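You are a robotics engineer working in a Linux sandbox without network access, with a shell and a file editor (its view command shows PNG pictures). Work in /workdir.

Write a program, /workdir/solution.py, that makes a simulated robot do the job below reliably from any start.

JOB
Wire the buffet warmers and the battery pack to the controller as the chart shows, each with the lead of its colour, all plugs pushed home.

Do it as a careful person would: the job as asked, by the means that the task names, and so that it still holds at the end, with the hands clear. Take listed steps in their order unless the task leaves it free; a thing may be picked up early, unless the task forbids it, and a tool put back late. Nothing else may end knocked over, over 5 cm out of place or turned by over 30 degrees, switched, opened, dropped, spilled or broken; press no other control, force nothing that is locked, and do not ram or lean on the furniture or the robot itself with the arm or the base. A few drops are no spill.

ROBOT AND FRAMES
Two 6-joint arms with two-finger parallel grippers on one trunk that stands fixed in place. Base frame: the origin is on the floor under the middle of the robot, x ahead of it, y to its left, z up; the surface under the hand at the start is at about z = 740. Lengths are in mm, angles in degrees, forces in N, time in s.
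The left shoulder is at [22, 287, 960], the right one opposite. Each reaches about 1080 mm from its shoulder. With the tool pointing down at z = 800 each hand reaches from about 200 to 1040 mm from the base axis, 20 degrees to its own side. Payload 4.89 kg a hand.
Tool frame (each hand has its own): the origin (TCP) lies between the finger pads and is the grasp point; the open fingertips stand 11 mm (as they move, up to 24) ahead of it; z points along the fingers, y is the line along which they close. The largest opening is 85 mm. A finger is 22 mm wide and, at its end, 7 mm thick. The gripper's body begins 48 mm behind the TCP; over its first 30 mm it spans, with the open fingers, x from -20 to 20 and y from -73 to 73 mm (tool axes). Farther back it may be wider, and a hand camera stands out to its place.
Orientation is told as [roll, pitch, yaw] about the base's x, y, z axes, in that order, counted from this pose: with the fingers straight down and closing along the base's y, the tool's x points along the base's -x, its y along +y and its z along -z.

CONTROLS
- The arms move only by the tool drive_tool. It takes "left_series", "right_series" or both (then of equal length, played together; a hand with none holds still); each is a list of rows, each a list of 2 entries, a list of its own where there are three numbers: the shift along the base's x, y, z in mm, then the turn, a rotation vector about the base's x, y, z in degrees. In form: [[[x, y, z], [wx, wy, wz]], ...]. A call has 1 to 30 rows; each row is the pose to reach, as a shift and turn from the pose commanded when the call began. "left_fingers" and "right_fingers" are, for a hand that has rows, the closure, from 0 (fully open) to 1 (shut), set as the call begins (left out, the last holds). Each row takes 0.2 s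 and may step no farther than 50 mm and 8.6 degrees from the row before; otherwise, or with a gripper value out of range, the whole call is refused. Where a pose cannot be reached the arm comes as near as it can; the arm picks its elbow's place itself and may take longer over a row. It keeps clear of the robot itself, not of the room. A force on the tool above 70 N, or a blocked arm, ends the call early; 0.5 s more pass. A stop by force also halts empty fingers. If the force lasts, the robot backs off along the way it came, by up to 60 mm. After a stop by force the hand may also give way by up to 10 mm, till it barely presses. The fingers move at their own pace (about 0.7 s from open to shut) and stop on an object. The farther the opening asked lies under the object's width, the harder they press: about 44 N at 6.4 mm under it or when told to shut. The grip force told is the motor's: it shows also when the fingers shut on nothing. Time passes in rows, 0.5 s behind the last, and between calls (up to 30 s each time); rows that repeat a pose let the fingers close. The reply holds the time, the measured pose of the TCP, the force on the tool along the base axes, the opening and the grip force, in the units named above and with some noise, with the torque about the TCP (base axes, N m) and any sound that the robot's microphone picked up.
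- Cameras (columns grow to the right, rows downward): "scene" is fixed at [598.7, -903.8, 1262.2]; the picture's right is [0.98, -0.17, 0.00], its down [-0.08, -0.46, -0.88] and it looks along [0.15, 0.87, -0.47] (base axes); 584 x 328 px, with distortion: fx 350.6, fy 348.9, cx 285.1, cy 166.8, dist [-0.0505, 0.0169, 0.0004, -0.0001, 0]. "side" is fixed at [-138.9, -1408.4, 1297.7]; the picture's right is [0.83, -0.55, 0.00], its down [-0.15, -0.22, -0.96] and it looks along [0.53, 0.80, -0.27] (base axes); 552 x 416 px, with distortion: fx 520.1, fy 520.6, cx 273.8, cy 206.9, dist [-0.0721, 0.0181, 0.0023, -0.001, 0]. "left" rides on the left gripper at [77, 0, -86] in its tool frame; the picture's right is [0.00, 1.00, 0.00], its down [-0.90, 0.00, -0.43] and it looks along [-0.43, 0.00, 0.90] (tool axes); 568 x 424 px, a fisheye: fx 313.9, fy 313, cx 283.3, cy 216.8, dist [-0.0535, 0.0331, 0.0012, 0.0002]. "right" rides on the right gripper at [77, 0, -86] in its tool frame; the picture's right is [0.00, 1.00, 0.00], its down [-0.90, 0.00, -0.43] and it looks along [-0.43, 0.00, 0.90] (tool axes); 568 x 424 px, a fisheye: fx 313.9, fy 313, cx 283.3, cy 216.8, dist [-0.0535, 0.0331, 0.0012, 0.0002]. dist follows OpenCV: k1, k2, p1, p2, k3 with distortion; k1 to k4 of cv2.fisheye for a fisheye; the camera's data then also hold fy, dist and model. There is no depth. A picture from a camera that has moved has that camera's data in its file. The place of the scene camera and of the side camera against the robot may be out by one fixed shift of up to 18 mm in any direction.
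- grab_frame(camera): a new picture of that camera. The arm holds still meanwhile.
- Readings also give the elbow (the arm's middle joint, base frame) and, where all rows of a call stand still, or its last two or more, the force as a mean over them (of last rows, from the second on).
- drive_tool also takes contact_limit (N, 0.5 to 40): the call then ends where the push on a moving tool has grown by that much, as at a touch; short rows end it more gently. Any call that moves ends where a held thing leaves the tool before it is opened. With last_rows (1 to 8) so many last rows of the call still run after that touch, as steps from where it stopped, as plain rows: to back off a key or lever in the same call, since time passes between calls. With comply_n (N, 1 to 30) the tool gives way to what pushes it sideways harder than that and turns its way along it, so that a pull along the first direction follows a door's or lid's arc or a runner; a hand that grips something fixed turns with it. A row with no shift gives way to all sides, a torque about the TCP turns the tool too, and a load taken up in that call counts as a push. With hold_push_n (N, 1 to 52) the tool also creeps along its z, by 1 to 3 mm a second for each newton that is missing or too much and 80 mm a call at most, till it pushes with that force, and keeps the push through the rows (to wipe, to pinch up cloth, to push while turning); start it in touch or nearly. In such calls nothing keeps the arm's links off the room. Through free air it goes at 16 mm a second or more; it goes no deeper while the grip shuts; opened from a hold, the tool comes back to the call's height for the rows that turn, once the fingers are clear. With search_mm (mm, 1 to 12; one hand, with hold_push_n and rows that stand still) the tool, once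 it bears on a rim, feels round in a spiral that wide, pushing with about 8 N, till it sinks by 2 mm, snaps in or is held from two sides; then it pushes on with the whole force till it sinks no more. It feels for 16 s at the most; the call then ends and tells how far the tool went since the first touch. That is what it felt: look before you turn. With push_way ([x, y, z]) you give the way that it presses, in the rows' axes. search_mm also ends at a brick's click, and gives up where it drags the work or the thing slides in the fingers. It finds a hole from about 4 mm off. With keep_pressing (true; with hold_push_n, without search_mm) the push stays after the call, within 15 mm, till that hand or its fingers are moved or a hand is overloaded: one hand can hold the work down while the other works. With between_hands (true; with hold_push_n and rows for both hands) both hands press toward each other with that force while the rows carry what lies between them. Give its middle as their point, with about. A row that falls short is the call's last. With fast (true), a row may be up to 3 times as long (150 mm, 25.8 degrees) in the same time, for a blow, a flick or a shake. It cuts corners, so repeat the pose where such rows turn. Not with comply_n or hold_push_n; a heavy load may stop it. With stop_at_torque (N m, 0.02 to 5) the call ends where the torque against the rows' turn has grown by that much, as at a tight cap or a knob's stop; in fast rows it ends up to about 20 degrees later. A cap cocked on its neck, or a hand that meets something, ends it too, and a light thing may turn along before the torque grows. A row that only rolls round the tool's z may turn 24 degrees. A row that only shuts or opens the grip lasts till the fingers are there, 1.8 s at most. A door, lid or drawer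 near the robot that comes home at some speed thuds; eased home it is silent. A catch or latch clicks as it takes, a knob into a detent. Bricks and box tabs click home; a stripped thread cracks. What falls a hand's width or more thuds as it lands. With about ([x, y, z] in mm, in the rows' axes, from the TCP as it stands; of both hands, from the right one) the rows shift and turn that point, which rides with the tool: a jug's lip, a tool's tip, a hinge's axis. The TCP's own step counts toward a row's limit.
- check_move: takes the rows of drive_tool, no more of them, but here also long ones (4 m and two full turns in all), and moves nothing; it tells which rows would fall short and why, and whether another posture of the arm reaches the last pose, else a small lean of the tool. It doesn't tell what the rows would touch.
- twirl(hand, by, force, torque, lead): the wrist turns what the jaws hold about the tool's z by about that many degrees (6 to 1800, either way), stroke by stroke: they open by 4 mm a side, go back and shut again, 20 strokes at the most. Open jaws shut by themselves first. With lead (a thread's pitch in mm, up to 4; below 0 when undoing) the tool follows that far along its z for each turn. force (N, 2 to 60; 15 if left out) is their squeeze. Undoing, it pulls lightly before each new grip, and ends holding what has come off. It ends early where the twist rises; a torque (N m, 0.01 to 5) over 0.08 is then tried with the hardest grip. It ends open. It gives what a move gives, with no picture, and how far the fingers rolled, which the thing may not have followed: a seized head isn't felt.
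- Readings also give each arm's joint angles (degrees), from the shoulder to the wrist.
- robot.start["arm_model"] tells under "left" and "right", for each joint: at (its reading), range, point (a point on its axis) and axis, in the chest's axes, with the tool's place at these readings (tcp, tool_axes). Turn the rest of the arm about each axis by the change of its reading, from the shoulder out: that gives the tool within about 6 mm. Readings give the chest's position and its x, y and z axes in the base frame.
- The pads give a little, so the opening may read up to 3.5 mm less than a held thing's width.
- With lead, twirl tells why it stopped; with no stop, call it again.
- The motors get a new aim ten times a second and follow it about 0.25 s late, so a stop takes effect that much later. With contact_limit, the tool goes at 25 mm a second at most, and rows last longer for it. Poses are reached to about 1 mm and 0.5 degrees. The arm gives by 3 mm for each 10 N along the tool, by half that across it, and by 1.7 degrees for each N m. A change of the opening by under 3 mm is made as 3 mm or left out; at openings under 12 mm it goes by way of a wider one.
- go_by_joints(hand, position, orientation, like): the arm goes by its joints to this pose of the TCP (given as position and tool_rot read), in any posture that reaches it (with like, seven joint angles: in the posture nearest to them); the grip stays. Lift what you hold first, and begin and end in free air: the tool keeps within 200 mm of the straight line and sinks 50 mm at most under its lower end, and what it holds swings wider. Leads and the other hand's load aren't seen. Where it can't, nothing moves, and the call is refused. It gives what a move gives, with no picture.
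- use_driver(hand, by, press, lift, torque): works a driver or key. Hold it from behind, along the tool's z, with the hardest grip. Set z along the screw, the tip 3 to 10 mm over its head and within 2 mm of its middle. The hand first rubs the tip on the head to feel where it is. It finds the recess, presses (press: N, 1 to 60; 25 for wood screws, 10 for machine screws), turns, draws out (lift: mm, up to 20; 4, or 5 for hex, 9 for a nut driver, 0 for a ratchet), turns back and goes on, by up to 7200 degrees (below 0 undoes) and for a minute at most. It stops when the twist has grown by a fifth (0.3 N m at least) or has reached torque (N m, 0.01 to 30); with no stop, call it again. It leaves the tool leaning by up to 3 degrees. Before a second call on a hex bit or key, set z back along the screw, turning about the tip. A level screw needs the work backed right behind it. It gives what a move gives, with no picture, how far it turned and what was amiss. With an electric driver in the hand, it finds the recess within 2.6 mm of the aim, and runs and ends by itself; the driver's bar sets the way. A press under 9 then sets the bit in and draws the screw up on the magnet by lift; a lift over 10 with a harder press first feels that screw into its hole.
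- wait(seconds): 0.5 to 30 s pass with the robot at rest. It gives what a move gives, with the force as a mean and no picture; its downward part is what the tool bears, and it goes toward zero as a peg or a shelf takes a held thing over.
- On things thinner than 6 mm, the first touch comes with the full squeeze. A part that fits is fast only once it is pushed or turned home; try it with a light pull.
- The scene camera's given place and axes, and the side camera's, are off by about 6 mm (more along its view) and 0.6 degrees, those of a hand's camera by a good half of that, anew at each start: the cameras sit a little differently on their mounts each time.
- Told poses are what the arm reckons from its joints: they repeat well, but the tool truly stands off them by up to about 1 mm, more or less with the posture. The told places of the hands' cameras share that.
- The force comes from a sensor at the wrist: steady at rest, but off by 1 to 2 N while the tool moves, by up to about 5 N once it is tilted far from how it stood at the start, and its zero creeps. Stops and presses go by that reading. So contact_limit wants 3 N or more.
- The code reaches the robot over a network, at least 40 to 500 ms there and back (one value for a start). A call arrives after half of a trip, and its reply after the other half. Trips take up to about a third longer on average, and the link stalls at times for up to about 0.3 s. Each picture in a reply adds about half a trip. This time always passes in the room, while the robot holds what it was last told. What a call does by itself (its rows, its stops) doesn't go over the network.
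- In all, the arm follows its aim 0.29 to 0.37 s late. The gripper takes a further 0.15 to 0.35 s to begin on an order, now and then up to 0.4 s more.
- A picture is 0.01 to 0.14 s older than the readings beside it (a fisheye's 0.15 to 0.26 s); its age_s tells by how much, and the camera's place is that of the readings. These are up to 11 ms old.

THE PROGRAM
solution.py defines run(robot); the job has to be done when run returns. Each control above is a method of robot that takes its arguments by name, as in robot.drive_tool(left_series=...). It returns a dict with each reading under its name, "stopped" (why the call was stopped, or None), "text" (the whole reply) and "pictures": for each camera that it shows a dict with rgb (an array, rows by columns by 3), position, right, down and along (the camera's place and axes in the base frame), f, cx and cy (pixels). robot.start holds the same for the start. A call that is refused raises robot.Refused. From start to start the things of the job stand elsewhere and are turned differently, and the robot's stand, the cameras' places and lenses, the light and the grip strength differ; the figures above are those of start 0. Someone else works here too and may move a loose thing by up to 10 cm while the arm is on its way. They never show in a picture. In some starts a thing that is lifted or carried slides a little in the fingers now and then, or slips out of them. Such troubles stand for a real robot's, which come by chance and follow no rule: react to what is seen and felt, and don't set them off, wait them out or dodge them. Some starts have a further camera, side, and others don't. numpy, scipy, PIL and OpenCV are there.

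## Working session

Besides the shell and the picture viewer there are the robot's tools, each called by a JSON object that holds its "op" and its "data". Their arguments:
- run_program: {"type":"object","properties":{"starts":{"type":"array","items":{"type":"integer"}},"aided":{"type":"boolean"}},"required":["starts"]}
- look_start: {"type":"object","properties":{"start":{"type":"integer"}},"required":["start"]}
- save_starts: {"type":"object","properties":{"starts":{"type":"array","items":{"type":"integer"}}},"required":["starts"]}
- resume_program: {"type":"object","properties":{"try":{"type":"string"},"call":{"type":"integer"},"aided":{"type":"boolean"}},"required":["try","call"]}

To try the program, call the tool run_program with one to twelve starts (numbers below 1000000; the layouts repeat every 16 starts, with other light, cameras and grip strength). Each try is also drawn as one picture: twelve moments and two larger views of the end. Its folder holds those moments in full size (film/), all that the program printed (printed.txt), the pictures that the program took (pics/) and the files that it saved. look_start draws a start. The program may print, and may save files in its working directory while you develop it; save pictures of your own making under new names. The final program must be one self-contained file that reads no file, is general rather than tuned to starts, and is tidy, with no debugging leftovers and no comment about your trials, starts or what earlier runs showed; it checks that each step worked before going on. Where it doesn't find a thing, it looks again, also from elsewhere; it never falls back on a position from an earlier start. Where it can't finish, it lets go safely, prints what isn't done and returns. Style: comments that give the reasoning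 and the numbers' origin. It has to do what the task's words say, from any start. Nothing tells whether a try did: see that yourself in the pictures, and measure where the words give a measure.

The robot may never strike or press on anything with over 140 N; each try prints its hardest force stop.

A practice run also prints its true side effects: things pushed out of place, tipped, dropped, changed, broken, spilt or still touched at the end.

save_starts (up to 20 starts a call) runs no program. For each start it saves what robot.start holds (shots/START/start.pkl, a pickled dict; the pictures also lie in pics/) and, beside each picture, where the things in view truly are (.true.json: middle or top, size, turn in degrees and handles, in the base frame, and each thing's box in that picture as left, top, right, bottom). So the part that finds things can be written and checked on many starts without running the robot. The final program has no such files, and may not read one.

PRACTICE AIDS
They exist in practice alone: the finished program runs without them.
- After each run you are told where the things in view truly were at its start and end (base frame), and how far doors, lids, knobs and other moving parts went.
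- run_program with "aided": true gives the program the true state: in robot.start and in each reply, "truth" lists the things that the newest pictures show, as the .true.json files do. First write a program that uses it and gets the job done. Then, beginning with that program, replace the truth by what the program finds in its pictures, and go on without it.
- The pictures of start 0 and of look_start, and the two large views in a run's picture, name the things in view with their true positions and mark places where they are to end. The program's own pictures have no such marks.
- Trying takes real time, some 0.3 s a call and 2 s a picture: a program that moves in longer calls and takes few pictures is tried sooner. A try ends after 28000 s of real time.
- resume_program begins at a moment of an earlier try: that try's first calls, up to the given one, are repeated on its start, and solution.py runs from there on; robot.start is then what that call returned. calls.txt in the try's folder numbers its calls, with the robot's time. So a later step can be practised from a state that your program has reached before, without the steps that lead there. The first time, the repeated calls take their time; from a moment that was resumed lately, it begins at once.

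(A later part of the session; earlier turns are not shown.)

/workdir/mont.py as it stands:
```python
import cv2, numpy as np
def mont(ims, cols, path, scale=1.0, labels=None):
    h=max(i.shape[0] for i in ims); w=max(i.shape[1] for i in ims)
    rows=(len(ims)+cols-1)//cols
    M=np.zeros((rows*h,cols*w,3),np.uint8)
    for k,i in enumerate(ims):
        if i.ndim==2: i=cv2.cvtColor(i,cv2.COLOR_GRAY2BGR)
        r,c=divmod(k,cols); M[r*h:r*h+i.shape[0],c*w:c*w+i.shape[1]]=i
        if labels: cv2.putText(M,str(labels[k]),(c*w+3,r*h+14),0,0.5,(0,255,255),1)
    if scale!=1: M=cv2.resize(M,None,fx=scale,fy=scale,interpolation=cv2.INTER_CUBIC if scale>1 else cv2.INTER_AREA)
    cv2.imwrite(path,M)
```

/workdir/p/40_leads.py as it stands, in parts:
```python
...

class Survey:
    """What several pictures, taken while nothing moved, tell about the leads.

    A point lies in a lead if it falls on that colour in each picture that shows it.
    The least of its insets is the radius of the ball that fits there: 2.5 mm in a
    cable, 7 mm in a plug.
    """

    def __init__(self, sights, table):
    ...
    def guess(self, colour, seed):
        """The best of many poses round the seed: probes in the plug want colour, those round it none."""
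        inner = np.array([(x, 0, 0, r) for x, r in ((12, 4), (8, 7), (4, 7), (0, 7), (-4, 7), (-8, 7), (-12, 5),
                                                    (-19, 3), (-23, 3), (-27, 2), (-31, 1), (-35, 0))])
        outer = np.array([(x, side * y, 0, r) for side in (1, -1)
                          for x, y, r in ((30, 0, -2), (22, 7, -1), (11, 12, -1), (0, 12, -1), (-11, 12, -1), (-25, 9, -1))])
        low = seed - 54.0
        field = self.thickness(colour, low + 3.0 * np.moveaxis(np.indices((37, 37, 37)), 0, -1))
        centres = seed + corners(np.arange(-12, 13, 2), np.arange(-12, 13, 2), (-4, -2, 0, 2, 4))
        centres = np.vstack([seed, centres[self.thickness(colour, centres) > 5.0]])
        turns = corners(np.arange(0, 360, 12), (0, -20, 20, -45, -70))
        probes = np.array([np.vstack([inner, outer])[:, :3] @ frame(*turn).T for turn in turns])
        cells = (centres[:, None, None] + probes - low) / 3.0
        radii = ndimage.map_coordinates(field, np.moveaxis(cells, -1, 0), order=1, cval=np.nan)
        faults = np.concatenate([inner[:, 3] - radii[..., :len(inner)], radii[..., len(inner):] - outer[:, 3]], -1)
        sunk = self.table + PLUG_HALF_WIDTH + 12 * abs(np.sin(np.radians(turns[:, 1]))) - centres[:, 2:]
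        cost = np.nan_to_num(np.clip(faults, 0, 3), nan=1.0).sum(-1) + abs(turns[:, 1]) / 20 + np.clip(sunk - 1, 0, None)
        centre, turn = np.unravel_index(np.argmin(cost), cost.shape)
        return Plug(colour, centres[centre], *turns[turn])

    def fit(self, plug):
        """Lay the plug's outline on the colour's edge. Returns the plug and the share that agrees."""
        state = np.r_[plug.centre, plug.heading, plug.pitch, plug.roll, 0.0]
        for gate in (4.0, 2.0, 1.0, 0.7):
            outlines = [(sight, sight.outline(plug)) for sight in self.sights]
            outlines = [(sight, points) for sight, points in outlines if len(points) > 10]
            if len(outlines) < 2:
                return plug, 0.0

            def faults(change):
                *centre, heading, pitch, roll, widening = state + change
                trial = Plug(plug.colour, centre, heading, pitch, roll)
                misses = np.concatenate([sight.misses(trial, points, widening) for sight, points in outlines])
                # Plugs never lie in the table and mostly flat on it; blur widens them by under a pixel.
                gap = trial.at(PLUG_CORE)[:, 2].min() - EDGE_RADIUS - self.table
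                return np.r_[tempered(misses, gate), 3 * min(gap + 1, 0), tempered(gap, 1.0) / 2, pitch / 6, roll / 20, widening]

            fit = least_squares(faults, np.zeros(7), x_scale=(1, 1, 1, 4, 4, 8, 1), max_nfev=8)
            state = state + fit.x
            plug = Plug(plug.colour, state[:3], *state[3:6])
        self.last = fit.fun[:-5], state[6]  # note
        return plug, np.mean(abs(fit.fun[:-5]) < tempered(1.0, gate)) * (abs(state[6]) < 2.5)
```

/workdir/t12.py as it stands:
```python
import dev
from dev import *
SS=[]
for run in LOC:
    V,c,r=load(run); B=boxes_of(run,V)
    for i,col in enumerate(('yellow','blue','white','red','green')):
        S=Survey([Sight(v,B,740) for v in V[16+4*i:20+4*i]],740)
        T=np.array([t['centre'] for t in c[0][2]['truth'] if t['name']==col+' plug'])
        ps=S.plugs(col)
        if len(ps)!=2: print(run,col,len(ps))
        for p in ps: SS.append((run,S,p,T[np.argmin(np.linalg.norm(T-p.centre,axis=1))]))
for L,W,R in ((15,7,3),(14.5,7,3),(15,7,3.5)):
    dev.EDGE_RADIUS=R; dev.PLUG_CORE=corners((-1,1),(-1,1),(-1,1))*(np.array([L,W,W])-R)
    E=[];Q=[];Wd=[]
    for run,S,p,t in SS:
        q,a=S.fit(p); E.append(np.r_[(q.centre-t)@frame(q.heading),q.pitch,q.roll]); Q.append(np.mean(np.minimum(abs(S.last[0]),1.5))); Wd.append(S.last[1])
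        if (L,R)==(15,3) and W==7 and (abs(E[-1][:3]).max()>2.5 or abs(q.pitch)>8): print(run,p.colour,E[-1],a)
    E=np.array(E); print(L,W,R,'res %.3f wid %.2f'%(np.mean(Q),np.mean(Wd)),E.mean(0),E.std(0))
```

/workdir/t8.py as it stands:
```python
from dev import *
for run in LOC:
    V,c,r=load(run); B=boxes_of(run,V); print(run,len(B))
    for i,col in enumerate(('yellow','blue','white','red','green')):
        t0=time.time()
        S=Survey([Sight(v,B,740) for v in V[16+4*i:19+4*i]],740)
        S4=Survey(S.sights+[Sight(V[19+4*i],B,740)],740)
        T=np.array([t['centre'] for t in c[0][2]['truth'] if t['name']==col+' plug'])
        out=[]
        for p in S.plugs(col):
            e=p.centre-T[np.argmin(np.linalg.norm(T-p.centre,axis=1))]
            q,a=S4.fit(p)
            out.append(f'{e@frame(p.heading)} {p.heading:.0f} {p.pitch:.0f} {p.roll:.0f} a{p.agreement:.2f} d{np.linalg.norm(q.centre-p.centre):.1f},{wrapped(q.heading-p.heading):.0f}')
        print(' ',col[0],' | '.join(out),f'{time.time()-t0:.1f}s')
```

View /workdir/v/a.png

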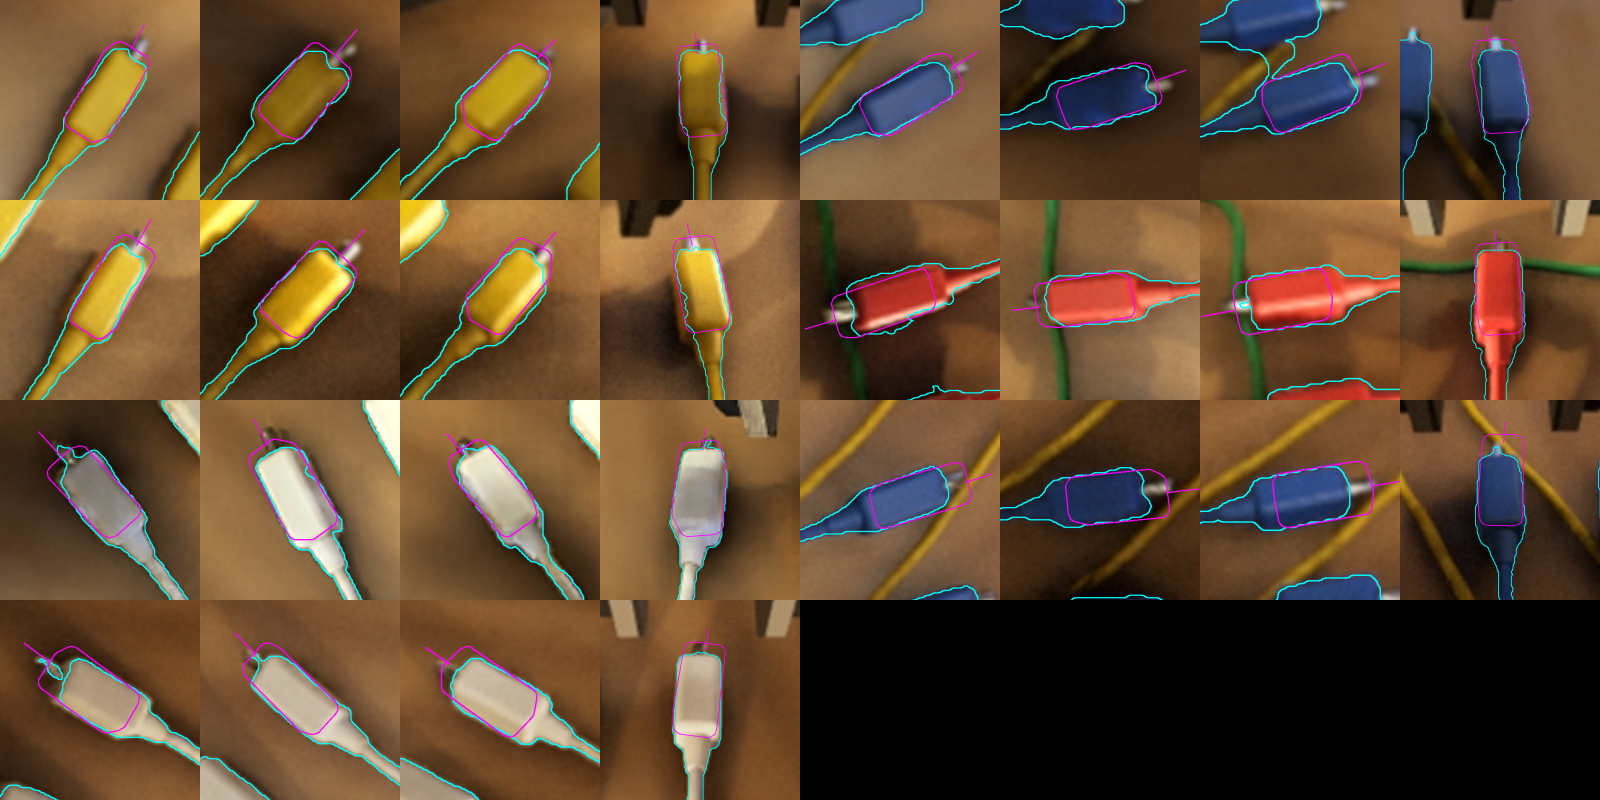

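```bash
cd /workdir && python - <<'E'
s=open('p/40_leads.py').read()
s=s.replace('''class Survey:''','''def descend(faults, state, steps, rounds=4):
    """Damped Gauss-Newton, with differences wide enough to span a picture's grain."""
    now = faults(state)
    for _ in range(rounds):
        slopes = np.array([faults(state + step) - faults(state - step) for step in np.diag(steps)]).T / 2
        change = -np.linalg.solve(slopes.T @ slopes + 0.01 * np.eye(len(state)), slopes.T @ now) * steps
        trials = [(trial, faults(trial)) for trial in (state + change, state + change / 3)]
        state, now = min([(state, now)] + trials, key=lambda trial: trial[1] @ trial[1])
    return state, now


class Survey:''')
s=s.replace('''            def faults(change):
                *centre, heading, pitch, roll, widening = state + change
''','''            def faults(values):
                *centre, heading, pitch, roll, widening = values
''')
s=s.replace('''            fit = least_squares(faults, np.zeros(7), x_scale=(1, 1, 1, 4, 4, 8, 1), max_nfev=8)
            state = state + fit.x
''','''            state, left = descend(faults, state, (0.3, 0.3, 0.3, 1.0, 1.0, 2.0, 0.3))
''').replace('fit.fun[:-5]','left[:-5]')
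s=s.replace('''((12, 4), (8, 7), (4, 7), (0, 7), (-4, 7), (-8, 7), (-12, 5),
                                                    (-19, 3), (-23, 3), (-27, 2), (-31, 1), (-35, 0))''','''((12, 3), (9, 5.5), (5, 6), (0, 6), (-5, 6), (-9, 6), (-13, 4),
                                                    (-19, 2.5), (-23, 2), (-27, 1), (-31, 0.5), (-35, 0))''')
s=s.replace("((30, 0, -2), (22, 7, -1), (11, 12, -1), (0, 12, -1), (-11, 12, -1), (-25, 9, -1))","((30, 0, -2), (19, 7, -1), (11, 11, -1), (0, 11, -1), (-11, 11, -1), (-21, 8, -1))")
open('p/40_leads.py','w').write(s)
E
time python t12.py && python t8.py | grep -v ^01 | awk 'NR%3==0' | cut -c1-150
```

```text
15 7 3 res 0.285 wid 0.12 [ 0.2 -0.1  0.3  0.1 -0.7] [0.9 0.6 0.6 1.5 5.8]
14.5 7 3 res 0.283 wid 0.26 [ 0.4 -0.1  0.3  0.4 -0.9] [0.9 0.6 0.7 1.5 5.7]
15 7 3.5 res 0.277 wid 0.27 [ 0.3 -0.1  0.4  0.5 -0.7] [0.9 0.6 0.7 1.6 6.2]
  w [-0.9 -0.2  0.7] 63 -2 -2 a0.97 d0.1,0 | [-1.5 -1.   1.8] 64 1 -6 a0.89 d0.1,-0 0.4s
  y [-2.1 -0.2 -0.3] -62 0 -13 a0.84 d0.2,0 | [-0.2 -0.2  0.5] -61 1 -12 a0.77 d0.4,-2 0.4s
  r [ 1.5 -0.1  0.1] 116 3 -6 a0.97 d0.1,-1 | [ 1.   0.1 -0.7] 116 0 3 a0.96 d0.5,-0 0.4s
  b [ 0.8 -1.4 -0.2] -73 1 -11 a0.97 d0.1,-1 | [ 0.6 -0.5 -0.3] -72 -1 -5 a0.88 d0.1,0 0.4s
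  g [ 0.1 -0.4  0.1] 72 0 1 a1.00 d0.1,0 | [-0.2 -0.2  0.6] 72 1 3 a1.00 d0.1,0 0.4s
  w [-0.3  0.9  1.2] 75 -1 1 a0.98 d0.1,0 | [-0.2  0.6  1.4] 62 1 -0 a0.98 d0.4,-0 0.4s
  y [ 0.6 -0.8  0.6] -81 1 -5 a1.00 d0.3,0 | [ 0.  -1.3  0.6] -82 3 -6 a0.97 d0.2,-0 0.4s
  r [ 0.1 -0.5 -0.2] 107 1 2 a0.98 d0.3,-0 | [-0.7 -0.2  0.1] 107 0 3 a0.87 d0.2,0 0.4s
  b [ 0.4 -0.5  1. ] -104 -2 -5 a0.98 d0.3,-0 | [0.5 0.  0.3] -109 -1 -5 a0.96 d0.2,-1 0.4s
  g [-1.  -0.4  0.2] 90 0 6 a1.00 d0.1,0 | [-0.9 -0.2  0.1] 90 0 1 a1.00 d0.0,0 0.4s
  w [-0.4  0.1  0.8] 72 1 1 a0.99 d0.2,0 | [-0.8 -0.   0.6] 72 -1 1 a0.98 d0.3,0 0.4s
  y [ 2.1 -0.6 -0.6] -81 -1 -3 a0.99 d0.0,-0 | [ 1.8 -1.6  0.7] -83 -3 -15 a0.97 d0.4,-0 0.4s
  r [ 0.1  0.5 -0.9] 70 -0 1 a1.00 d0.1,0 | [ 0.5  0.1 -0.9] 70 -0 4 a0.99 d0.1,0 0.4s
  b [-0.3 -0.1  1. ] -103 1 -4 a0.97 d0.3,0 | [0.4 0.3 0.5] -104 -1 1 a0.96 d0.2,0 0.4s
  g [-0.2  0.2  0.5] 66 0 4 a1.00 d0.1,0 | [-0.7 -0.1  0.2] 66 1 5 a1.00 d0.2,-0 0.5s
real	0m30.650s
user	0m30.781s
sys	0m0.384s
```

```bash
cd /workdir && ls runs/005_start0/pics/*.png runs/006_start13/pics/*.png | xargs -n1 basename | tr '\n' ' ' && python - <<'E'
import os; os.chdir('/workdir')
from dev import *
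ims=[];lab=[]
for run in ('005_start0','006_start13'):
    fs=[f for f in sorted(glob.glob(f'runs/{run}/pics/*.png')) if '/000_' not in f and ('left' in f or 'right' in f)]
    for f in fs[-8:]:
        ims.append(cv2.rotate(cv2.imread(f),cv2.ROTATE_180)[60:240,194:374]); lab.append(f.split('/')[-1][:5])
mont(ims,8,'v/a.png',1.2,lab)
E
```

```text
000_left.png 000_right.png 000_scene.png 000_side.png 002_left.png 007_left.png 009_left.png 012_left.png 013_scene.png 015_left.png 018_left.png 020_left.png 021_scene.png 023_right.png 037_left.png 038_right.png 040_left.png 041_right.png 044_left.png 045_right.png 047_left.png 048_right.png 050_left.png 051_scene.png 000_left.png 000_right.png 000_scene.png 000_side.png 006_side.png 009_side.png 011_side.png 014_side.png 016_right.png 017_side.png 029_right.png 032_right.png 034_right.png 038_right.png 041_right.png 042_side.png 
```

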